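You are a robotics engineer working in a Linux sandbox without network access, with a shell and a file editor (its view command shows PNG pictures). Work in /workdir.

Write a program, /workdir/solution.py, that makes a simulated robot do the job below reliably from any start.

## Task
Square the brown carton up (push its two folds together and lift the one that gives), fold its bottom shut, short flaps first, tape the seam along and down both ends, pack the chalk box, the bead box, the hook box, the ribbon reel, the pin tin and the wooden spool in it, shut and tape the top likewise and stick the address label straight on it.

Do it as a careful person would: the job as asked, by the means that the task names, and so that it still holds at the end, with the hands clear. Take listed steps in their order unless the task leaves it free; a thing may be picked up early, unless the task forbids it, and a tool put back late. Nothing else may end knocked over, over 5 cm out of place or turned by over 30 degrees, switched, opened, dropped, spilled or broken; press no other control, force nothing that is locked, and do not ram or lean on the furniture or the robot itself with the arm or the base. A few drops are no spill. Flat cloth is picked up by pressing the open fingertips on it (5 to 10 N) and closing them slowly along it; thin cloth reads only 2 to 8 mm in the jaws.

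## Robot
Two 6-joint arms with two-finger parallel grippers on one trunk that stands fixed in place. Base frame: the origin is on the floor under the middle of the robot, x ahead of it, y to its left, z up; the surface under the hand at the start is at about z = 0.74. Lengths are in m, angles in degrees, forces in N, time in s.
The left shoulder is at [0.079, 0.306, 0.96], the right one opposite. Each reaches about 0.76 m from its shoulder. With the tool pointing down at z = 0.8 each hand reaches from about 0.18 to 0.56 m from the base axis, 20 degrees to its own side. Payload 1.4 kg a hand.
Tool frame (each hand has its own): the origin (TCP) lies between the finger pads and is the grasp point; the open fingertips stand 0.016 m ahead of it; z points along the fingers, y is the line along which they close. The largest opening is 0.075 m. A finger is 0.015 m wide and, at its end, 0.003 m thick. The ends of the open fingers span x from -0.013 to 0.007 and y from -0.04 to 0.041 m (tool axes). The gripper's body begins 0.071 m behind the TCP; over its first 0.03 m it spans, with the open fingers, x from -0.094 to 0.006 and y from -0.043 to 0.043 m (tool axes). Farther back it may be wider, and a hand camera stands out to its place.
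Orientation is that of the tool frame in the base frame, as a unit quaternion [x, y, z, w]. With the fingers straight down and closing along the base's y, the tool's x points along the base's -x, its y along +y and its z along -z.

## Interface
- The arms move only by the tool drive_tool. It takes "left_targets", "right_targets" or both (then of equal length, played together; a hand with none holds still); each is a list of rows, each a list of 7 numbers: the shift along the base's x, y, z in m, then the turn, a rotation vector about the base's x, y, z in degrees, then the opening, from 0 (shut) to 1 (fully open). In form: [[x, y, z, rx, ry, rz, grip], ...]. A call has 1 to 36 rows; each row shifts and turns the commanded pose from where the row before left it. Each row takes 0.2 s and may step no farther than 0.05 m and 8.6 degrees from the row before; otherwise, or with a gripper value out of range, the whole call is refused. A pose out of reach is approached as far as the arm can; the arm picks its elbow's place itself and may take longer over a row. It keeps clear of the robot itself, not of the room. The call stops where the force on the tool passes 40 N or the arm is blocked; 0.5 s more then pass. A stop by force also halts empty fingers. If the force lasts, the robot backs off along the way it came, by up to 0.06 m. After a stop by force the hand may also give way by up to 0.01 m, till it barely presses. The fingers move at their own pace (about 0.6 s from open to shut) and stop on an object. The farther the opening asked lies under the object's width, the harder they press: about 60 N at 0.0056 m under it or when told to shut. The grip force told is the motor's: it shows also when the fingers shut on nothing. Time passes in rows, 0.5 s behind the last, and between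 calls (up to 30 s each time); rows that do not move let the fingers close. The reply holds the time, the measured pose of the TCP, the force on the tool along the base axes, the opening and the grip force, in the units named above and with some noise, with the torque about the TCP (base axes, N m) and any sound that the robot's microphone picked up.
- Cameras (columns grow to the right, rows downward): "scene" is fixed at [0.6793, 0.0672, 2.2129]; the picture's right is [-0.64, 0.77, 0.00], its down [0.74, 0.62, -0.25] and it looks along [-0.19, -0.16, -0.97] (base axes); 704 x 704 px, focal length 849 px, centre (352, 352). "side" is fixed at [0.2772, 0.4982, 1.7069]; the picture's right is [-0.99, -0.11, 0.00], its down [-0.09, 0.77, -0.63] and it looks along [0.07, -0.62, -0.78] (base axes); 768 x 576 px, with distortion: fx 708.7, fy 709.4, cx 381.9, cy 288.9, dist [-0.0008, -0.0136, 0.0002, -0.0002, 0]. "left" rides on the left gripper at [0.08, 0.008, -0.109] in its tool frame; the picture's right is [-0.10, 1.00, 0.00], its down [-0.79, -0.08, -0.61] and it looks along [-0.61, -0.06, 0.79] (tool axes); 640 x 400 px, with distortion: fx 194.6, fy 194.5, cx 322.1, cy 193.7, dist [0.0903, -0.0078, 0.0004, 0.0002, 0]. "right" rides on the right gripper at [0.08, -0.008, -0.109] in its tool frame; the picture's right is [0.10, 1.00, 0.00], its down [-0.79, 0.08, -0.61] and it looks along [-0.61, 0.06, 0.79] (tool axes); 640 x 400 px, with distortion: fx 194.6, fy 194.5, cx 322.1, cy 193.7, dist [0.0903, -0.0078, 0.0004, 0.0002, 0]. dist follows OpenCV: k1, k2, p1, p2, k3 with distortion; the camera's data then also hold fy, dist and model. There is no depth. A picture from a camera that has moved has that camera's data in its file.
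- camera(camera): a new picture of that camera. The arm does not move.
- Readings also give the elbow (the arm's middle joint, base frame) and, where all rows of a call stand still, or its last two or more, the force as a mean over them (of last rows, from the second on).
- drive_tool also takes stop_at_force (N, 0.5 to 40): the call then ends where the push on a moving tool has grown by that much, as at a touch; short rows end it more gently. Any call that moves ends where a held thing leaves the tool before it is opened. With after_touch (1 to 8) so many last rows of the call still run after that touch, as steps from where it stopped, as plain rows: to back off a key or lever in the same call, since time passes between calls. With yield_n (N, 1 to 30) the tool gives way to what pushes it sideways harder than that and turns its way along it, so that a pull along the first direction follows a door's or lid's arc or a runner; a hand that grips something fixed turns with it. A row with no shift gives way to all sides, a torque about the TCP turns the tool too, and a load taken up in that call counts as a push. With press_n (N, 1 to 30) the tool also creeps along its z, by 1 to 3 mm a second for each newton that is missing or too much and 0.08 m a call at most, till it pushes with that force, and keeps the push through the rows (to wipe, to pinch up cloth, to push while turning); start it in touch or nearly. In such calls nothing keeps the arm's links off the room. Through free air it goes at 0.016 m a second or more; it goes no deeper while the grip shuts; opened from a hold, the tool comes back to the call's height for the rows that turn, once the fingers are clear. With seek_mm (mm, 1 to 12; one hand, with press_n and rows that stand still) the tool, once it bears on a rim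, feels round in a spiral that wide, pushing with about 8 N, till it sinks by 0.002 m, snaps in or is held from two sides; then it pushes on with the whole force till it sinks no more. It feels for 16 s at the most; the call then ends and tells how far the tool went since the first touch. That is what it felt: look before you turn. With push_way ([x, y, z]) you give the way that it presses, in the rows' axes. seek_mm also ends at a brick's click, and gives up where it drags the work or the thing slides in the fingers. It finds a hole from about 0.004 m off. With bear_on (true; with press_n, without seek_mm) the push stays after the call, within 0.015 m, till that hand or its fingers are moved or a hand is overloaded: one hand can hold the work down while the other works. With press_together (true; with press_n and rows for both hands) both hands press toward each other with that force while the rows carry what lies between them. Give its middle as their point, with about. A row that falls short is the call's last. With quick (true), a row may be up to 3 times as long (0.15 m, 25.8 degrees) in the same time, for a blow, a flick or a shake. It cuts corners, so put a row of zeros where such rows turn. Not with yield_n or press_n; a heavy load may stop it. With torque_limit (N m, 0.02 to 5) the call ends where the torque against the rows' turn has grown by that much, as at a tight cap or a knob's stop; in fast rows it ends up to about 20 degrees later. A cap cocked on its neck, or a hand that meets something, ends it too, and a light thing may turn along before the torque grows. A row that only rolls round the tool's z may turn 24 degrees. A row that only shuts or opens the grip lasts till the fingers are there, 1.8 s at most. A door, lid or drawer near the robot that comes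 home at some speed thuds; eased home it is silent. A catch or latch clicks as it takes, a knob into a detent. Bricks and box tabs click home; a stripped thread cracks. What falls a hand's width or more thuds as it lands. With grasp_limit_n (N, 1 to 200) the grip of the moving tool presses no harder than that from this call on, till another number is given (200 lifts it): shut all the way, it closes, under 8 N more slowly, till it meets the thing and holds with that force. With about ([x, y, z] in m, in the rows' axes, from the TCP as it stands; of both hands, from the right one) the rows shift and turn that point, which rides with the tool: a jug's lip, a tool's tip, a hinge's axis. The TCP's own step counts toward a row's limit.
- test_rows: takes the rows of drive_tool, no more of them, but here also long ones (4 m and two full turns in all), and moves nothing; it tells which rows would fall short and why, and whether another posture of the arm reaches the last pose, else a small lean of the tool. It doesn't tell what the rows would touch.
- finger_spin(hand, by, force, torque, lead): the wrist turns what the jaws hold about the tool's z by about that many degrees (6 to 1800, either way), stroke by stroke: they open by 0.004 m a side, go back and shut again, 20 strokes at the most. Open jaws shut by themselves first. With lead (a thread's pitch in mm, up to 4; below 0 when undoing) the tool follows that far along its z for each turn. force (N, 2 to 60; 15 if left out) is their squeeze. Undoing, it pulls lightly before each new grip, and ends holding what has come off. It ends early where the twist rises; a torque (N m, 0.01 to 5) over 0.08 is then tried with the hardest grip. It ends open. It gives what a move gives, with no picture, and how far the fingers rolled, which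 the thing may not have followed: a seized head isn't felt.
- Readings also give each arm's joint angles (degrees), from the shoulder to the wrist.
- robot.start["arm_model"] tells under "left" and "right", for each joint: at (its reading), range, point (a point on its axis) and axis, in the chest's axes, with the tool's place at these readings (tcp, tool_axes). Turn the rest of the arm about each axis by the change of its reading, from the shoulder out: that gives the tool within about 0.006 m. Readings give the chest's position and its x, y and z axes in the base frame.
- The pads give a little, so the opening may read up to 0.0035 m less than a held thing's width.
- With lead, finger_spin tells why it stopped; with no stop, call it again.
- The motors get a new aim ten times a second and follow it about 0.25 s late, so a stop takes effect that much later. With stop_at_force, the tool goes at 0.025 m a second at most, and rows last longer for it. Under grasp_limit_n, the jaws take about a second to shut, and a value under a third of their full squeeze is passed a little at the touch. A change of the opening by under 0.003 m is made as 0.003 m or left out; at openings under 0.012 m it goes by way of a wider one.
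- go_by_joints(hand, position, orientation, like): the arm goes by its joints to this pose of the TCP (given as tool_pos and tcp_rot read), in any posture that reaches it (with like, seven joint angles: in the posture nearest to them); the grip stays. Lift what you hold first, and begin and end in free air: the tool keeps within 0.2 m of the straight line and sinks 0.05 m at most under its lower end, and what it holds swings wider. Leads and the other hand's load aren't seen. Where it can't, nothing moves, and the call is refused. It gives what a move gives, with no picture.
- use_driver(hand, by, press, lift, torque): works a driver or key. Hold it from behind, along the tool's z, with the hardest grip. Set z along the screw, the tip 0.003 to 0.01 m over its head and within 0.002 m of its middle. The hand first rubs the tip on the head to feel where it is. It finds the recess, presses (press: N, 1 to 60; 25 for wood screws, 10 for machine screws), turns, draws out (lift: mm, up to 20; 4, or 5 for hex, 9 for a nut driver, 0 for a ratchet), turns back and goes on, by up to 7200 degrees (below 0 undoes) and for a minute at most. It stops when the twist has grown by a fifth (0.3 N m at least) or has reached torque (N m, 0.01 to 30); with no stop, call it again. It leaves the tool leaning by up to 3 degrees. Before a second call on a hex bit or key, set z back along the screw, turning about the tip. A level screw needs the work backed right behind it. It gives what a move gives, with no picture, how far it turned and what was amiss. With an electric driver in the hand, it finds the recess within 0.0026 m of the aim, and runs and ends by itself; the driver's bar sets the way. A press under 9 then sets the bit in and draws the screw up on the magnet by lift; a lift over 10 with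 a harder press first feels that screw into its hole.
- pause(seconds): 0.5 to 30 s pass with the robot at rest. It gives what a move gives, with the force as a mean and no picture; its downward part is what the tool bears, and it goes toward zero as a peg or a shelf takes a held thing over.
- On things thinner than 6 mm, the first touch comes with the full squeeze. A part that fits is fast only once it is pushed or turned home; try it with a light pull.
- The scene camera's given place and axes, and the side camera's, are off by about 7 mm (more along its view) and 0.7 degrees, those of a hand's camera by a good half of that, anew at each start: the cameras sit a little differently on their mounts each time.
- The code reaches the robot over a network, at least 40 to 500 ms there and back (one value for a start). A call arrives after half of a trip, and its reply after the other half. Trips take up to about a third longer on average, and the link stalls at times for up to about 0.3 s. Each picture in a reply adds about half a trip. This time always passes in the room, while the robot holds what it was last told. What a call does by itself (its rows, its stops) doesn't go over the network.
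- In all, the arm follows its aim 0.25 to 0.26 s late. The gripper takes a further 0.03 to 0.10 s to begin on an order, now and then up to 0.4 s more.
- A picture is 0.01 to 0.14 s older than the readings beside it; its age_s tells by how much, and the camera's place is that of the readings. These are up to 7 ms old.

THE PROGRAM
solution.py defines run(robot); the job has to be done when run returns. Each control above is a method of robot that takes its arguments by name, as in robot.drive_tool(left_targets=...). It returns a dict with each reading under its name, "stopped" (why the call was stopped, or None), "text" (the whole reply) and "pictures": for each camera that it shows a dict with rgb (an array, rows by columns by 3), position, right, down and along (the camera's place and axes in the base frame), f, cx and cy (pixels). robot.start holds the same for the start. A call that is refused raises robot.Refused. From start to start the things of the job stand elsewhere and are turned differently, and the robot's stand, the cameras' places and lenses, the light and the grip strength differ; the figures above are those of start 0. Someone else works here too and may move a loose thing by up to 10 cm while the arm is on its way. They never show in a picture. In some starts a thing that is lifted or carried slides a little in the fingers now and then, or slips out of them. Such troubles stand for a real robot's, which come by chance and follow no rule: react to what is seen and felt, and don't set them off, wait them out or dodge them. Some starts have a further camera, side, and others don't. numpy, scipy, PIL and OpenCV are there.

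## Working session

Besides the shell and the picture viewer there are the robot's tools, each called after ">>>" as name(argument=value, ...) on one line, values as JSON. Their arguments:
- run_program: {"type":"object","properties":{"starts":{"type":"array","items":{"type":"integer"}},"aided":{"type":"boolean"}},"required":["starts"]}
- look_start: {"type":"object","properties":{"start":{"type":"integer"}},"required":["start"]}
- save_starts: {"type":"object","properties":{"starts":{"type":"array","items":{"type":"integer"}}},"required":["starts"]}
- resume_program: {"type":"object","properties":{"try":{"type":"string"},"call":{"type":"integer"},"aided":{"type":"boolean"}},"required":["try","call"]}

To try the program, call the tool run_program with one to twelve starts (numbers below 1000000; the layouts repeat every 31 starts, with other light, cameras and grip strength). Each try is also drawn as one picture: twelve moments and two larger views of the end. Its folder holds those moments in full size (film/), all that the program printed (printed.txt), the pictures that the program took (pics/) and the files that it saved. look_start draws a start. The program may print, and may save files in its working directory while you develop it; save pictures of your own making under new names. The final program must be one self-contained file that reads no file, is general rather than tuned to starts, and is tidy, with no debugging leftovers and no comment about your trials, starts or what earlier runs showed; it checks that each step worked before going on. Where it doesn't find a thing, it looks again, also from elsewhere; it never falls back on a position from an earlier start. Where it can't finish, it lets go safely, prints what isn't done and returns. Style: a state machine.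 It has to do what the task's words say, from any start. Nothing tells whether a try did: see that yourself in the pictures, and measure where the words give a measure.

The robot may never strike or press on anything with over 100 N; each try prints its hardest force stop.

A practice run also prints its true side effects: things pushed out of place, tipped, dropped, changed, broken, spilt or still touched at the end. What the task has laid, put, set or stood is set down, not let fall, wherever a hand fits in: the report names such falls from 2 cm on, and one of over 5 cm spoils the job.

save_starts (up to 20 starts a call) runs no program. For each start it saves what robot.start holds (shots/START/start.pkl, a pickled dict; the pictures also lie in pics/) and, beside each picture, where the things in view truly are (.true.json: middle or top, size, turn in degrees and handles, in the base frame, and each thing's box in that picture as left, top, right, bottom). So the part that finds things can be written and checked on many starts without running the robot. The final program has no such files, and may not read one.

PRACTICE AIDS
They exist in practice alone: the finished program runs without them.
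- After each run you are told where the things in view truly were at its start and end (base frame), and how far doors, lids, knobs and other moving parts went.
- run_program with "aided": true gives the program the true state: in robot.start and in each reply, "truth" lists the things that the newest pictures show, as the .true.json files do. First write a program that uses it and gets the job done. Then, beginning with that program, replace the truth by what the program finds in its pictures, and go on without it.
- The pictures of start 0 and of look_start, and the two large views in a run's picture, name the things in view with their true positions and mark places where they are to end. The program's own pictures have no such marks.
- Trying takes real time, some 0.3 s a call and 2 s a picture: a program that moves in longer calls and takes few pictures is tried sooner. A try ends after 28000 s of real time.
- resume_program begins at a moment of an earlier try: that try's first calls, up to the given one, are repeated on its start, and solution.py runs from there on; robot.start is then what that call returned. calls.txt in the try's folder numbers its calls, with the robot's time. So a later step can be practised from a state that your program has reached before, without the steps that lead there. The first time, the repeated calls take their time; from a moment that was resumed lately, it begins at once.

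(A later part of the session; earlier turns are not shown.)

```bash
cd /workdir; ls; wc -l src/*.py; cat solution.py; cat src/kin.py
```

```text
pics
runs
shots
solution.py
src
start0
tools
v
   112 src/body.py
    74 src/calib.py
    72 src/carton.py
   143 src/dev.py
   109 src/dev0.py
    89 src/eyes.py
   118 src/find.py
    71 src/harness.py
    51 src/job.py
   130 src/job1.py
   123 src/job2.py
   216 src/kin.py
   200 src/motion.py
   286 src/plan.py
    54 src/room.py
   265 src/vision.py
  2113 total
import sys; sys.path.insert(0,'/workdir/src')
def run(robot):
    import harness; harness.main(robot)
import copy
import itertools
import math
import numpy as np
import cv2
from scipy.spatial.transform import Rotation as Rot

TABLE = 0.74
UP = np.array([0.0, 0.0, 1.0])
HANDS = ('left', 'right')
SIDE = {'left': 1.0, 'right': -1.0}
Q_LOW = np.array([-148.0, -88.0, 2.0, -88.0, -88.0, -118.0])
Q_HIGH = np.array([148.0, 118.0, 175.0, 88.0, 88.0, 118.0])
UPPER, FORE, WRIST, HAND, CRANK = 0.264, (0.245, 0.06), 0.074, 0.1663, 0.044
TOOL_IN_WRIST = np.array([[0.0, 0.0, 1.0], [0.0, 1.0, 0.0], [-1.0, 0.0, 0.0]])


class Trouble(Exception):
    """A step did not go as it should."""


def vec(*a):
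    return np.array(a, float)


def unit(v):
    v = np.asarray(v, float)
    return v / np.linalg.norm(v)


def cross(a, b):
    return np.array([a[1] * b[2] - a[2] * b[1], a[2] * b[0] - a[0] * b[2], a[0] * b[1] - a[1] * b[0]])


def cos_sin(a):
    return math.cos(math.radians(a)), math.sin(math.radians(a))


def heading(az, dip=0.0):
    """The direction with the given azimuth that points down by dip."""
    (c, s), (level, down) = cos_sin(az), cos_sin(dip)
    return np.array([c * level, s * level, -down])


def azimuth(v):
    return math.degrees(math.atan2(v[1], v[0]))


def rx(a):
    c, s = cos_sin(a)
    return np.array([[1, 0, 0], [0, c, -s], [0, s, c]])


def ry(a):
    c, s = cos_sin(a)
    return np.array([[c, 0, s], [0, 1, 0], [-s, 0, c]])


def rz(a):
    c, s = cos_sin(a)
    return np.array([[c, -s, 0], [s, c, 0], [0, 0, 1]])


def spin(w):
    """The rotation for a rotation vector in degrees."""
    return cv2.Rodrigues(np.radians(np.asarray(w, float)))[0]


def turn(axis, angle):
    return spin(unit(axis) * angle)


def rotvec(R):
    w = vec(R[2, 1] - R[1, 2], R[0, 2] - R[2, 0], R[1, 0] - R[0, 1]) / 2
    s, c = math.sqrt(w @ w), (np.trace(R) - 1) / 2
    if c < -0.9:
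        return np.degrees(Rot.from_matrix(R).as_rotvec())
    return w * math.degrees(math.atan2(s, c)) / max(s, 1e-12)


def wrap(a, period=360.0):
    return (a + period / 2) % period - period / 2


def frame(p=(0, 0, 0), R=None):
    T = np.eye(4)
    T[:3, 3] = p
    if R is not None:
        T[:3, :3] = R
    return T


def inv(T):
    return frame(-T[:3, :3].T @ T[:3, 3], T[:3, :3].T)


def apply(T, P):
    return np.asarray(P, float) @ T[:3, :3].T + T[:3, 3]


def shifted(T, d):
    return frame(T[:3, 3] + d, T[:3, :3])


def backed(T, distance):
    return shifted(T, -distance * T[:3, 2])


def about(p, R):
    """The motion that turns by R about the point p."""
    return frame(p - R @ p, R)


def axes(z, y):
    """Tool orientation with its z along z and its y as near to y as may be."""
    z = unit(z)
    y = unit(np.asarray(y, float) - z * np.dot(y, z))
    return np.column_stack([cross(y, z), y, z])


def pointing(az, dip, roll=0.0):
    """Tool orientation that points along a heading; with no roll the fingers close level and the camera is below."""
    return rz(az) @ ry(90 + dip) @ rz(roll)


def blend(A, B, s):
    return frame(A[:3, 3] + s * (B[:3, 3] - A[:3, 3]), spin(s * rotvec(B[:3, :3] @ A[:3, :3].T)) @ A[:3, :3])


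def gap(A, B):
    return np.linalg.norm(B[:3, 3] - A[:3, 3]), np.linalg.norm(rotvec(B[:3, :3] @ A[:3, :3].T))


def arm_base(hand):
    return vec(0.06, 0.3 * SIDE[hand], 0.96)


def joints_of(hand, angles):
    """The six joint angles, with the same senses for both arms, from a reading."""
    s = -SIDE[hand]
    a = angles
    return vec(s * a[0], a[1], a[3], a[4], -s * (a[5] - 90), s * a[6])


def chain(hand, q):
    """Frames of shoulder, elbow, wrist pitch, wrist yaw and tool."""
    shoulder = frame(arm_base(hand), rz(q[0])) @ frame((0.02, 0, 0), ry(q[1]))
    elbow = shoulder @ frame((0, 0, UPPER), ry(q[2] - 90))
    pitch = elbow @ frame((FORE[0], 0, FORE[1]), ry(q[3]))
    yaw = pitch @ frame((WRIST, 0, 0), rz(q[4]))
    tool = yaw @ frame(R=rx(q[5])) @ frame((HAND, 0, -CRANK), TOOL_IN_WRIST)
    return shoulder, elbow, pitch, yaw, tool


def fk(hand, q):
    return chain(hand, q)[-1]


def ik(hand, T):
    """Joint angles for a tool pose (elbow up), or None beyond the arm's length."""
    R = T[:3, :3]
    w = T[:3, 3] - HAND * R[:, 2] - CRANK * R[:, 0] - arm_base(hand)
    q1 = math.degrees(math.atan2(w[1], w[0]))
    M = rz(-q1) @ R @ TOOL_IN_WRIST.T
    q5 = math.degrees(math.asin(max(-1.0, min(1.0, M[1, 0]))))
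    pitch = math.atan2(-M[2, 0], M[0, 0])
    if pitch < -math.pi / 2:
        pitch += 2 * math.pi
    N = rz(-q5) @ ry(-math.degrees(pitch)) @ M
    q6 = math.degrees(math.atan2(N[2, 1], N[1, 1]))
    r = math.hypot(w[0], w[1]) - 0.02 - WRIST * math.cos(pitch)
    z = w[2] + WRIST * math.sin(pitch)
    fore = math.hypot(*FORE)
    c = (r * r + z * z - UPPER ** 2 - fore ** 2) / (2 * UPPER * fore)
    if abs(c) > 1:
        return None
    bend = math.acos(c)
    q2 = math.degrees(math.atan2(r, z) - math.atan2(fore * math.sin(bend), UPPER + fore * c))
    q3 = math.degrees(bend + math.atan2(FORE[1], FORE[0]))
    return vec(q1, q2, q3, math.degrees(pitch) - q2 - q3 + 90, q5, q6)


def reach(hand, T):
    q = ik(hand, T)
    if q is None:
        raise Trouble('a pose is out of the reach of the %s arm' % hand)
    return q


def spare(q):
    """Degrees that the joints have to spare; negative where a pose is out of reach."""
    if q is None:
        return -90.0
    return float(min((q - Q_LOW).min(), (Q_HIGH - q).min(), q[2] - 26.0))


def joint_axes(hand, q):
    """A point on the axis of each joint, and the axes."""
    shoulder, elbow, pitch, yaw, _ = chain(hand, q)
    points = [arm_base(hand)] + [T[:3, 3] for T in (shoulder, elbow, pitch, yaw, yaw)]
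    return np.array(points), np.array([UP, shoulder[:3, 1], elbow[:3, 1], pitch[:3, 1], yaw[:3, 2], yaw[:3, 0]])


GIVE_READ = 1 / vec(4.5, 4.5, 4.5, 0.28, 0.28, 0.21)
GIVE_UNREAD = vec(0.05, 0.05, 0.08, 0.5, 1.35, 0.3)


def loaded(hand, T, pushes, give=GIVE_READ + GIVE_UNREAD):
    """The command under which the soft joints hold the tool at T while it pushes with (force, point) pairs."""
    q = reach(hand, T)
    points, ways = joint_axes(hand, q)
    return fk(hand, q + give * sum((np.cross(p - points, f) * ways).sum(axis=1) for f, p in pushes))


def TRACE(*a):
    print('   ', *[np.round(x, 4) if isinstance(x, (float, np.ndarray)) else x for x in a])
```

```bash
cd /workdir; cat src/body.py src/carton.py
```

```text
from kin import *


# ---------------------------------------------------------------- room and clearances

class Block:
    """A box in the room, given by the frame of its middle and its half sizes."""

    def __init__(self, T, half):
        self.T, self.half = T, np.asarray(half, float)
        self.rows = np.column_stack([T[:3, :3].T, -T[:3, 3] @ T[:3, :3], self.half])


def distances(P, blocks):
    """How far each point is from the nearest block; negative inside of one."""
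    if not blocks:
        return np.ones(len(P))
    rows = np.array([b.rows for b in blocks])
    d = np.abs(rows[:, :, :3] @ P.T + rows[:, :, 3:4]) - rows[:, :, 4:]
    return (np.sqrt((np.maximum(d, 0) ** 2).sum(axis=1)) + np.minimum(d.max(axis=1), 0)).min(axis=0)


def standing(p, yaw, size):
    """A box of the given size that stands on the table at p."""
    return Block(frame((p[0], p[1], TABLE + size[2] / 2), rz(yaw)), np.asarray(size) / 2)


PLATFORM = Block(frame((-0.1, 0, 0.8)), (0.255, 0.47, 0.115))
FINGER = np.array([[0.0, 0.0015, 0.012, 0.004], [-0.002, 0.002, 0.0, 0.005], [-0.004, 0.003, -0.016, 0.007],
                   [-0.004, 0.006, -0.036, 0.009], [-0.026, 0.005, -0.04, 0.009], [-0.007, 0.011, -0.06, 0.013],
                   [-0.034, 0.011, -0.06, 0.013], [-0.062, 0.008, -0.066, 0.011], [-0.087, 0.004, -0.073, 0.01]])
PALM = np.array([[x, y, -0.089, 0.021] for x in (-0.013, -0.044, -0.075) for y in (-0.025, 0.025)]
                + [[-0.044, 0, -0.118, 0.032], [-0.044, 0, -0.15, 0.033], [0.0, 0, -0.108, 0.01],
                   [0.03, 0, -0.113, 0.01], [0.055, 0, -0.118, 0.01], [0.089, 0, -0.126, 0.028]])
FINGERS = np.array([row * (1, s, 1, 1) for row in FINGER for s in (1, -1)])
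TIP, TIPS, OPEN = vec(0, 0, 0.016), 6, 0.075


def tipped(p, R):
    """The tool pose that has the fingertips at p."""
    return frame(p - R @ TIP, R)


def hand_balls(opening):
    """Balls (x, y, z, radius) that fill the hand; the first TIPS of them are the finger ends."""
    return np.vstack([FINGERS + np.sign(FINGERS) * (0, opening / 2, 0, 0), PALM])


def arm_balls(hand, q, shape):
    """Balls of the hand's shape and of the arm's links in the base frame."""
    shoulder, elbow, pitch, yaw, tool = chain(hand, q)
    s, e, p = shoulder[:3, 3], elbow[:3, 3], pitch[:3, 3]
    bend = apply(elbow, (0.04, 0, FORE[1]))
    links = [(*yaw[:3, 3], 0.036), (*apply(yaw, (0, 0, 0.058)), 0.038), (*p, 0.043)]
    links += [(*(p + (bend - p) * t), r) for t, r in ((0.25, 0.042), (0.5, 0.044), (0.75, 0.058), (1.0, 0.07))]
    links += [(*e, 0.052)] + [(*(s + (e - s) * t), 0.04) for t in (0.75, 0.5, 0.25)] + [(*s, 0.058)]
    return np.vstack([np.column_stack([apply(tool, shape[:, :3]), shape[:, 3]]), links])


def room_gap(balls, blocks):
    """The least distance between the balls and the table or any of the blocks."""
    P, r = balls[:, :3], balls[:, 3]
    return (np.minimum(P[:, 2] - TABLE, distances(P, blocks)) - r).min()


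def self_gap(balls):
    """The least distance between an arm's outer part and the platform or its own upper arm."""
    outer, upper = balls[:-9], balls[-3:]
    return min((distances(outer[:, :3], [PLATFORM]) - outer[:, 3]).min(), arms_gap(outer, upper))


def arms_gap(a, b):
    d = np.linalg.norm(a[:, None, :3] - b[None, :, :3], axis=2)
    return (d - a[:, None, 3] - b[None, :, 3]).min()


def comfort(poses, opening=0.0, blocks=(), load=np.zeros((0, 4))):
    """How well poses of one or both hands can be taken: the least of the spare joint angles (degrees) and the gaps (mm).

    The fingers are left out of the gaps to the room, as they are meant to touch. The load is the right hand's."""
    joints = {hand: ik(hand, T) for hand, T in poses.items()}
    least = min(spare(q) for q in joints.values())
    if least < 0:
        return least - 30
    shape = hand_balls(opening)
    arms = [arm_balls(hand, q, shape if hand == 'left' else np.vstack([shape, load])) for hand, q in joints.items()]
    gaps = [min(self_gap(balls) - 0.008, room_gap(balls[2 * TIPS:], blocks)) for balls in arms]
    if len(arms) == 2:
        gaps.append(arms_gap(*arms) - 0.018)
    return min(least, 1000 * min(gaps))


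def best(options, margins, enough=15.0):
    """The option whose least margin is largest, with that margin; or the first one whose margins are all enough."""
    top = (-math.inf, None)
    for option in options:
        least = math.inf
        for margin in margins(option):
            least = min(least, margin)
            if least <= top[0]:
                break
        else:
            top = (least, option)
            if least >= enough:
                break
    return top


def variants(*choices):
    """All combinations of the choices, those made of early ones first."""
    ranks = sorted(itertools.product(*[range(len(c)) for c in choices]), key=sum)
    return [tuple(c[i] for c, i in zip(choices, rank)) for rank in ranks]
from body import *


# ---------------------------------------------------------------- the carton's shape

LENGTH, WIDTH, BOARD, FLAP, SLOT = 0.22, 0.15, 0.0035, 0.075, 0.003
SIDES = 'LRNF'
RIM = {'L': 0.0475, 'R': 0.0475, 'N': 0.051, 'F': 0.051}
SPAN = {'L': WIDTH / 2, 'R': WIDTH / 2, 'N': LENGTH / 2, 'F': LENGTH / 2}
SHELL = np.array([(x, y, z) for x in np.linspace(-1, 1, 9) for y in np.linspace(-1, 1, 7) for z in (0, 0.15, 0.4, 1)
                  if max(abs(x), abs(y)) == 1])


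class Carton:
    """Pose and shape of the carton.

    Its frame sits in the middle of the near long wall: x runs along that wall to the right, y across
    to the far wall and z toward the end that is worked on. The sides are Left, Right, Near and Far.
    A flap's angle is 0 in line with its wall and 90 when shut. Sealed: the other end is shut."""

    def __init__(self, T, skew, flaps=None, sealed=False):
        self.T, self.skew, self.sealed = T, skew, sealed
        self.flaps = dict.fromkeys(SIDES, 0.0) | (flaps or {})
        self.e, self.f, self.w = T[:3, :3].T
        self.g = T[:3, :3] @ heading(skew)
        self.middle = T[:3, 3] + WIDTH / 2 * self.g
        self.yaw = azimuth(self.e)
        self.top = self.middle + (RIM['N'] + BOARD) * self.w

    def but(self, T=None, skew=None, **flaps):
        return Carton(self.T if T is None else T, self.skew if skew is None else skew, self.flaps | flaps, self.sealed)

    def nudged(self, d):
        """The carton after a shift (3), a turn about its middle (3) and changes of skew (1) and flaps (4)."""
        T = shifted(about(self.middle, spin(d[3:6])) @ self.T, d[:3])
        return self.but(T, self.skew + d[6], **{k: self.flaps[k] + x for k, x in zip(SIDES, d[7:])})

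    def hinge(self, k):
        """The middle of a flap's crease, the inward normal of its wall and the crease's direction."""
        if k in 'LR':
            s = 1 if k == 'R' else -1
            return self.middle + s * LENGTH / 2 * self.e + RIM[k] * self.w, s * cross(self.w, self.g), self.g
        s = 1 if k == 'F' else -1
        return self.middle + s * WIDTH / 2 * self.g + RIM[k] * self.w, -s * self.f, self.e

    def blocks(self, without=''):
        """The boards: for each side its flap at the working end, its wall and its other flap."""
        out = []
        for k in SIDES:
            p, n, t = self.hinge(k)
            for i, (root, way, angle, size) in enumerate([
                    (p, self.w, self.flaps[k], FLAP), (p, -self.w, 0, 2 * RIM[k]),
                    (p - 2 * RIM[k] * self.w, -self.w, 90 * self.sealed, FLAP)]):
                c, s = cos_sin(angle)
                along, outward = c * way + s * n, s * way - c * n
                T = frame(root + size / 2 * along + BOARD / 2 * outward, np.column_stack([t, along, outward]))
                if i or k not in without:
                    out.append(Block(T, (SPAN[k] - (SLOT if i != 1 else 0), size / 2, BOARD / 2)))
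        return out

    def points(self):
        """Points all round the walls and the straight flaps."""
        along, across, up = SHELL.T
        low, high = RIM['N'] + (BOARD if self.sealed else FLAP), RIM['N'] + FLAP
        return (self.middle + np.outer(along * (LENGTH / 2 + BOARD), self.e) + np.outer(across * (WIDTH / 2 + BOARD), self.g)
                + np.outer(up * (low + high) - low, self.w))

    def solid(self):
        """One block round the squared carton without the flaps of its working end."""
        open_end = 0 if self.sealed else FLAP / 2
        half = vec(LENGTH / 2, WIDTH / 2, RIM['N'] + open_end) + BOARD
        return Block(frame(self.middle - open_end * self.w, self.T[:3, :3]), half)
```

```bash
cd /workdir; cat src/plan.py src/room.py
```

```text
from room import *


# ---------------------------------------------------------------- poses for the work on the carton

def lying_flat(middle, yaw):
    e = heading(yaw)
    return Carton(frame(vec(*middle[:2], TABLE + BOARD) - WIDTH / 2 * e, np.column_stack([e, UP, cross(e, UP)])), 2)


def upright(middle, yaw, sealed, **flaps):
    z = TABLE + RIM['N'] + (BOARD if sealed else FLAP)
    return Carton(frame(vec(*middle[:2], z) - WIDTH / 2 * heading(yaw + 90), rz(yaw)), 90, flaps, sealed)


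def near_foot(C):
    return vec(*(C.T[:3, 3] - BOARD * C.f)[:2], TABLE)


def tilted(C, angle):
    """A standing carton, tipped toward the robot over its near lower edge."""
    return C.but(about(near_foot(C), turn(C.e, angle)) @ C.T)


def rolled_up(C):
    """The standing carton that would become this lying one if it were tipped over."""
    standing_here = upright(C.middle, C.yaw, C.sealed).but(skew=C.skew)
    return standing_here.but(shifted(standing_here.T, (C.T - tilted(standing_here, 90).T)[:3, 3] * (1, 1, 0)))


def free_room(C, room, blocks):
    """How many millimetres the carton stays clear of the blocks and of the table's front edge."""
    P = C.points()
    return 1000 * min(distances(P, blocks).min() - 0.008, room.inland(P) - 0.005)


def pin_pose(C, R, along):
    return tipped(C.T[:3, 3] + along * C.e + (RIM['L'] + FLAP) * C.w, R)


def fold_pose(C, R, depth, angle):
    return tipped(C.T[:3, 3] + LENGTH / 2 * C.e + depth * C.w + WIDTH * C.but(skew=angle).g, R)


def plan_squaring(C, blocks):
    """How the left hand pins the lower layer and how the right one lifts the right fold."""
    pins = [(axes(-UP - ahead * C.w + aside * C.e, -C.w), along)
            for ahead, aside, along in variants((0.58, 0.72, 0.45), (0.3, 0.6, 0.9), (0.02, -0.01, -0.04))]
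    lifters = [(pointing(C.yaw + 180 + az, dip, roll), depth)
               for az, dip, roll, depth in variants((-10, -35, 15), (63, 55, 72), (90, -90), (0.035, -0.02))]
    margin, lifter = best(lifters, lambda o: (comfort({'right': fold_pose(C, *o, a)}, 0, blocks) for a in (2, 90, 135)))
    if margin < 0:
        return margin, None
    shapes = {a: blocks + C.but(skew=a).blocks() for a in (135, 2, 90, 60)}

    def margins(option):
        for a in shapes:
            yield comfort({'left': pin_pose(C, *option), 'right': fold_pose(C, *lifter, a)}, 0, shapes[a])

    margin, pin = best(pins, margins, 12)
    return margin, (pin, lifter)


def folds(C, depth):
    """Points on the flat carton's two folds, one for each hand."""
    left = C.T[:3, 3] - LENGTH / 2 * C.e + depth * C.w
    return {'left': left, 'right': left + (LENGTH + WIDTH) * C.e + 0.003 * UP}


def plan_clamp(stations, yaw, dips, blocks):
    """How the hands point while their shut fingertips hold the carton between them, at pairs of points."""
    plans = {}
    for hand in HANDS:
        def margins(R):
            for points in stations:
                yield comfort({h: tipped(points[h], r) for h, r in (plans | {hand: R}).items()}, 0, blocks)

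        s = SIDE[hand]
        options = variants((10, 30, -10, 45), dips, (-90, -45, 0, 45, 90))
        margin, plans[hand] = best((pointing(yaw + 90 - s * (90 - swing), dip, s * roll) for swing, dip, roll in options), margins)
    return margin, plans


def plan_slide(C, goal, blocks):
    def plan(depth):
        return plan_clamp([folds(C, depth), folds(goal, depth)], (C.yaw + goal.yaw) / 2, (55, 65, 45, 75, 35), blocks)

    margin, depth = best((0, 0.04, -0.04, 0.08, -0.08), lambda d: [plan(d)[0]], 10)
    return margin, (plan(depth)[1], depth)


def squaring_margins(C, room, blocks):
    yield 1000 * min(distances(C.but(skew=a).points(), blocks).min() for a in (135, 2)) + 3
    yield 1000 * room.inland(pin_pose(C, np.eye(3), 0)[:3, 3]) - 30
    yield plan_squaring(C, blocks)[0]


def squaring_place(C, room, blocks):
    """The nearest place where the flat carton can be squared up."""
    middle = C.T[:3, 3] + WIDTH / 2 * C.e
    yaws = sorted([C.yaw, -110, -102, -94, -86], key=lambda yaw: abs(yaw - C.yaw))
    margin, spot = best(places(*middle[:2], yaws), lambda spot: squaring_margins(lying_flat(*spot), room, blocks), 10)
    return margin, lying_flat(*spot)


def raising(lying, end, dip, roll, height):
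    """Carton and hand on the way from lying to standing, with the hand on the upper flap."""
    start, steps = rolled_up(lying), []
    for share, tilt, more, lift in ((0, 90, 0, 0), (0.05, 75, 0.2, 0.002), (0.25, 55, 0.55, 0.6 * height),
                                    (0.6, 38, 0.75, height), (1, 26, 0.87, height), (1, 16, 0.94, 0.003), (1, 0, 1, 0)):
        C = tilted(start.but(blend(start.T, end.T, share)), tilt)
        C = C.but(shifted(C.T, lift * UP))
        steps.append((C, on_far_flap(C, dip + (80 - dip) * more, roll)))
    return steps


def on_far_flap(C, dip, roll):
    return backed(frame(C.hinge('F')[0], pointing(C.yaw + 90, dip, roll)), FLAP - 0.013)


def plan_raising(lying, end, blocks):
    def margins(option):
        steps = raising(lying, end, *option)
        yield comfort({'right': backed(steps[0][1], 0.035)}, 0.04, blocks) + 4
        for C, T in steps[::-1]:
            yield comfort({'right': T}, 0, blocks)
        for C, T in steps[2:-1]:
            yield 1000 * distances(C.points(), blocks).min()

    return best(variants((32, 42, 52), (-90, 90), (0.02, 0.06)), margins, 10)


def bent(C, k, T, angle):
    """Where a hand that holds a flap comes to be when the flap is bent inward by an angle."""
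    p, n, _ = C.hinge(k)
    return about(p, turn(cross(UP, n), angle)) @ T


BEND = {'L': 48, 'R': 48, 'N': 88, 'F': 88}


def plan_bend(C, k, blocks):
    """A hand and its hold on the upright flap, from which it can bend the flap."""
    p, n, t = C.hinge(k)
    around = blocks + C.blocks(without=k)
    if k in 'LR':
        holds = [(h, frame(p + 0.063 * UP - BOARD / 2 * n + along * t, axes(turn(n, lean) @ -UP, s * n)))
                 for lean, along, s, h in variants((0, 15, -15, 30, -30, 45, -45), (0, -0.025, 0.025), (1, -1), HANDS[::-1])]
    else:
        holds = [(h, frame(p + 0.06 * UP - BOARD / 2 * n - 0.098 * SIDE[h] * t, axes(heading(azimuth(SIDE[h] * t), dip), s * n)))
                 for h in HANDS for dip, s in variants((20, 10, 30, 0, 40), (1, -1))]

    def margins(option):
        hand, T = option
        first, last = bent(C, k, T, C.flaps[k]), bent(C, k, T, BEND[k])
        for pose in (last, backed(first, 0.045), first, backed(blend(T, last, 0.55), 0.04)):
            yield comfort({hand: pose}, 0.03, around)

    return best(holds, margins)


def pressing(C, hand, option, angle):
    """The pose with the fingertips on a short flap at an angle, the point that they touch and the way that they push."""
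    swing, dip, roll = option
    p, n, _ = C.hinge('L' if hand == 'left' else 'R')
    c, s = cos_sin(angle)
    point, push = p + 0.06 * (c * UP + s * n), c * n - s * UP
    R = pointing(azimuth(n) + SIDE[hand] * swing, dip - 17 * ramp(-angle, -140, -85), SIDE[hand] * roll)
    return tipped(point - (BOARD + 0.003) * push, R), point, push


def plan_press(C, blocks):
    """For each hand, how it points while it presses its short flap down."""
    shapes = {a: blocks + C.but(L=a, R=a).blocks() for a in (145, 30, 90)}
    options = variants((0, 15, 30, -15, 45), (62, 69, 76), (0, 20, -20, 40, -40))
    plans = {}
    for hand in HANDS:
        def margins(option):
            for a in shapes:
                yield comfort({h: pressing(C, h, o, a)[0] for h, o in (plans | {hand: option}).items()}, 0, shapes[a])

        margin, plans[hand] = best(options, margins)
    return margin, plans


# ---------------------------------------------------------------- poses for the work with the tape gun

ROLLER, ROLLER_RADIUS, GUN_MIDDLE, GUN_WEIGHT = vec(0.232, -0.035, 0), 0.014, vec(0.112, 0.01, 0), 3.7
GUN_BALLS = np.array([[u, v, 0, r] for u, v, r in [
    (-0.04, 0, 0.022), (-0.015, 0, 0.022), (0.01, 0, 0.022), (0.06, 0.005, 0.028), (0.1, 0.025, 0.035),
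    (0.127, 0.05, 0.035), (0.127, 0, 0.035), (0.152, 0.025, 0.035), (0.19, -0.015, 0.03), (0.228, -0.03, 0.03)]])
PLAIN_HOLD = frame((0.05, 0, 0), pointing(0, 70))
WORK_HOLD = frame((0.04, 0, 0), pointing(0, 65, 180))
END = LENGTH / 2 + BOARD


def gun_load(hold):
    return np.column_stack([apply(inv(hold), GUN_BALLS[:, :3]), GUN_BALLS[:, 3]])


def lying_gun(place, yaw):
    return frame((*place[:2], TABLE + 0.029), rz(yaw))


def working_gun(C, along, up, slope):
    """The gun with its roller over the seam and its handle rising toward the left at a slope."""
    c, s = cos_sin(slope)
    u, v = c * C.e - s * UP, s * C.e + c * UP
    return frame(C.top + along * C.e + up * UP, np.column_stack([u, v, cross(u, v)])) @ frame(-ROLLER)


PALM_SIDE = vec(-0.044, 0.043, -0.075)


def paddle_pose(C, option):
    swing, dip = option
    return frame(C.top - 0.05 * C.e, pointing(C.yaw + swing, dip, -90)) @ frame(-PALM_SIDE)


def steady_pose(C, option):
    swing, dip, roll = option
    return tipped(C.top - 0.075 * C.e + 0.058 * C.f, pointing(C.yaw + swing, dip, roll))


def plan_holder(C, blocks, pose, options, gun_places):
    """How the left hand holds the carton down while the gun works at some places."""
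    guns = [working_gun(C, *place) @ WORK_HOLD for place in gun_places]
    load, around = gun_load(WORK_HOLD)[:-2], blocks + [C.solid()]

    def margins(option):
        T = shifted(pose(C, option), 0.02 * UP)
        yield comfort({'left': T}, 0, around)
        for gun in guns:
            yield comfort({'left': T, 'right': gun}, 0, blocks, load)

    return best(options, margins)


def plan_paddle(C, blocks):
    return plan_holder(C, blocks, paddle_pose, variants((0, -8, 8), (10, 14)), [(0.16, -0.06, 88), (0.06, 0.014, 88)])


def plan_steady(C, blocks):
    return plan_holder(C, blocks, steady_pose, variants((-48, -38, -58), (18, 26), (-30, -50, -10)),
                       [(-0.13, -0.055, 38), (-0.15, -0.055, 55), (-0.11, 0.014, 45), (-0.04, 0.014, 60)])


# ---------------------------------------------------------------- places for the carton

def places(x, y, yaws):
    """Places round a preferred one, the nearest first."""
    steps = np.arange(-7, 8) * 0.02
    grid = sorted(itertools.product(steps, steps, range(len(yaws))), key=lambda p: math.hypot(p[0], p[1], 0.025 * p[2]))
    return [((x + dx, y + dy), yaws[i]) for dx, dy, i in grid]


def best_place(spots, sealed, margins, room, blocks, enough=11.0):
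    def all_margins(spot):
        C = upright(*spot, sealed)
        yield free_room(C, room, blocks)
        yield from margins(C, blocks)

    margin, spot = best(spots, all_margins, enough)
    return margin, upright(*spot, sealed)


def short_flap_margins(C, blocks):
    for hand in HANDS:
        yield max(spare(ik(hand, pressing(C, hand, (swing, 62, 0), 145)[0])) for swing in (0, 30))
    yield plan_press(C, blocks)[0]
    for k in 'LR':
        yield plan_bend(C, k, blocks)[0]


def sealing_margins(C, blocks):
    for place in ((0.16, -0.06, 88), (-0.13, -0.055, 38)):
        yield comfort({'right': working_gun(C, *place) @ WORK_HOLD}, 0.02, blocks, gun_load(WORK_HOLD)[:-1])
    yield comfort({'left': paddle_pose(C, (0, 10))}, 0, blocks)
    for k in 'FN':
        yield plan_bend(C.but(L=85, R=85, N=40 * (k == 'F')), k, blocks)[0] + 2
    yield plan_paddle(C, blocks)[0]
    yield plan_steady(C, blocks)[0]


FOLDING_SPOTS = places(0.42, -0.17, (-78, -86, -70))
SEALING_SPOTS = places(0.48, -0.2, (-48, -54, -42, -60, -36))
from find import *


# ---------------------------------------------------------------- the room

class Room:
    """What has been seen on the bench, and the blocks that the arms have to keep clear of.

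    The bench's frame has its origin at the table's front edge, where the side wall meets it."""

    LANDMARKS = {'tape gun': frame((0.122, 0.133, 0), rz(8)), 'rod block': frame((0.257, 0.983, 0))}

    def __init__(self):
        self.seen = {}
        self.bench = None

    def anchor(self):
        """Places the bench by the landmarks that were seen."""
        names = [n for n in self.LANDMARKS if n in self.seen]
        seen, known = [self.seen[n].T for n in names], [self.LANDMARKS[n] for n in names]
        yaw = azimuth(seen[-1][:3, 0]) - azimuth(known[-1][:3, 0])
        spans = [(poses[-1] - poses[0])[:2, 3] for poses in (seen, known)]
        agree = len(names) == 2 and abs(np.linalg.norm(spans[0]) - np.linalg.norm(spans[1])) < 0.025
        if agree and abs(azimuth(spans[0]) - azimuth(spans[1]) - yaw) < 6:
            yaw = azimuth(spans[0]) - azimuth(spans[1])
        self.bench = frame(seen[-1][:3, 3] - rz(yaw) @ known[-1][:3, 3], rz(yaw))
        self.bench[2, 3] = TABLE

    def shapes(self, name):
        T = frame((*self.seen[name].place[:2], TABLE), rz(self.seen[name].yaw))
        if name == 'sheet':
            return [Block(T @ frame(R=ry(-58)) @ frame((0.146, 0, -0.03)), (0.15, 0.21, 0.033))]
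        if name in ITEMS and not STENCILS[name].period:
            size = vec(*ITEMS[name]) * (1, 0.414, 1)
            return [standing(T[:3, 3], yaw, size) for yaw in (0, 45, 90, 135)]
        parts = {'tape gun': [((0.01, 0), (0.13, 0.022, 0.056)), ((0.128, 0.026), (0.1, 0.1, 0.058)),
                              ((0.21, -0.015), (0.075, 0.07, 0.058))],
                 'label': [((0, 0.027), (0.12, 0.118, 0.075)), ((0, -0.03), (0.076, 0.054, 0.075))]}
        return [standing(apply(T, (*p, 0)), self.seen[name].yaw, size) for p, size in parts.get(name) or [((0, 0), ITEMS[name])]]

    def blocks(self, *without):
        if self.bench is None:
            return [standing(p, 0, size) for p, size in (((0.6, 0), (0.85, 2, 0.1)), ((0.5, -0.81), (2, 0.5, 2)),
                                                         ((0.9, 0), (0.5, 2, 0.27)), ((0.8, 0.6), (0.55, 0.95, 0.24)))]
        fixtures = [((0.0, -0.25), (3.0, 0.5, 2.0)), ((0.94, 0.5), (0.5, 3.0, 2.0)),
                    ((0.257, 0.983), (0.24, 0.052, 0.03)), ((0.24, 0.983), (0.18, 0.012, 0.105)),
                    ((0.347, 0.983), (0.045, 0.035, 0.23)), ((0.067, 1.27), (0.03, 0.6, 0.035)),
                    ((0.25, 1.4), (0.22, 0.7, 0.12)), ((0.58, 1.3), (0.25, 0.54, 0.27))]
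        blocks = [standing(apply(self.bench, (*p, 0)), azimuth(self.bench[:3, 0]), size) for p, size in fixtures]
        return blocks + [b for name in self.seen if name not in (*without, 'rod block') for b in self.shapes(name)]

    def inland(self, P):
        """How far behind the table's front edge the points lie at the least."""
        return apply(inv(self.bench), P)[..., 0].min()
```

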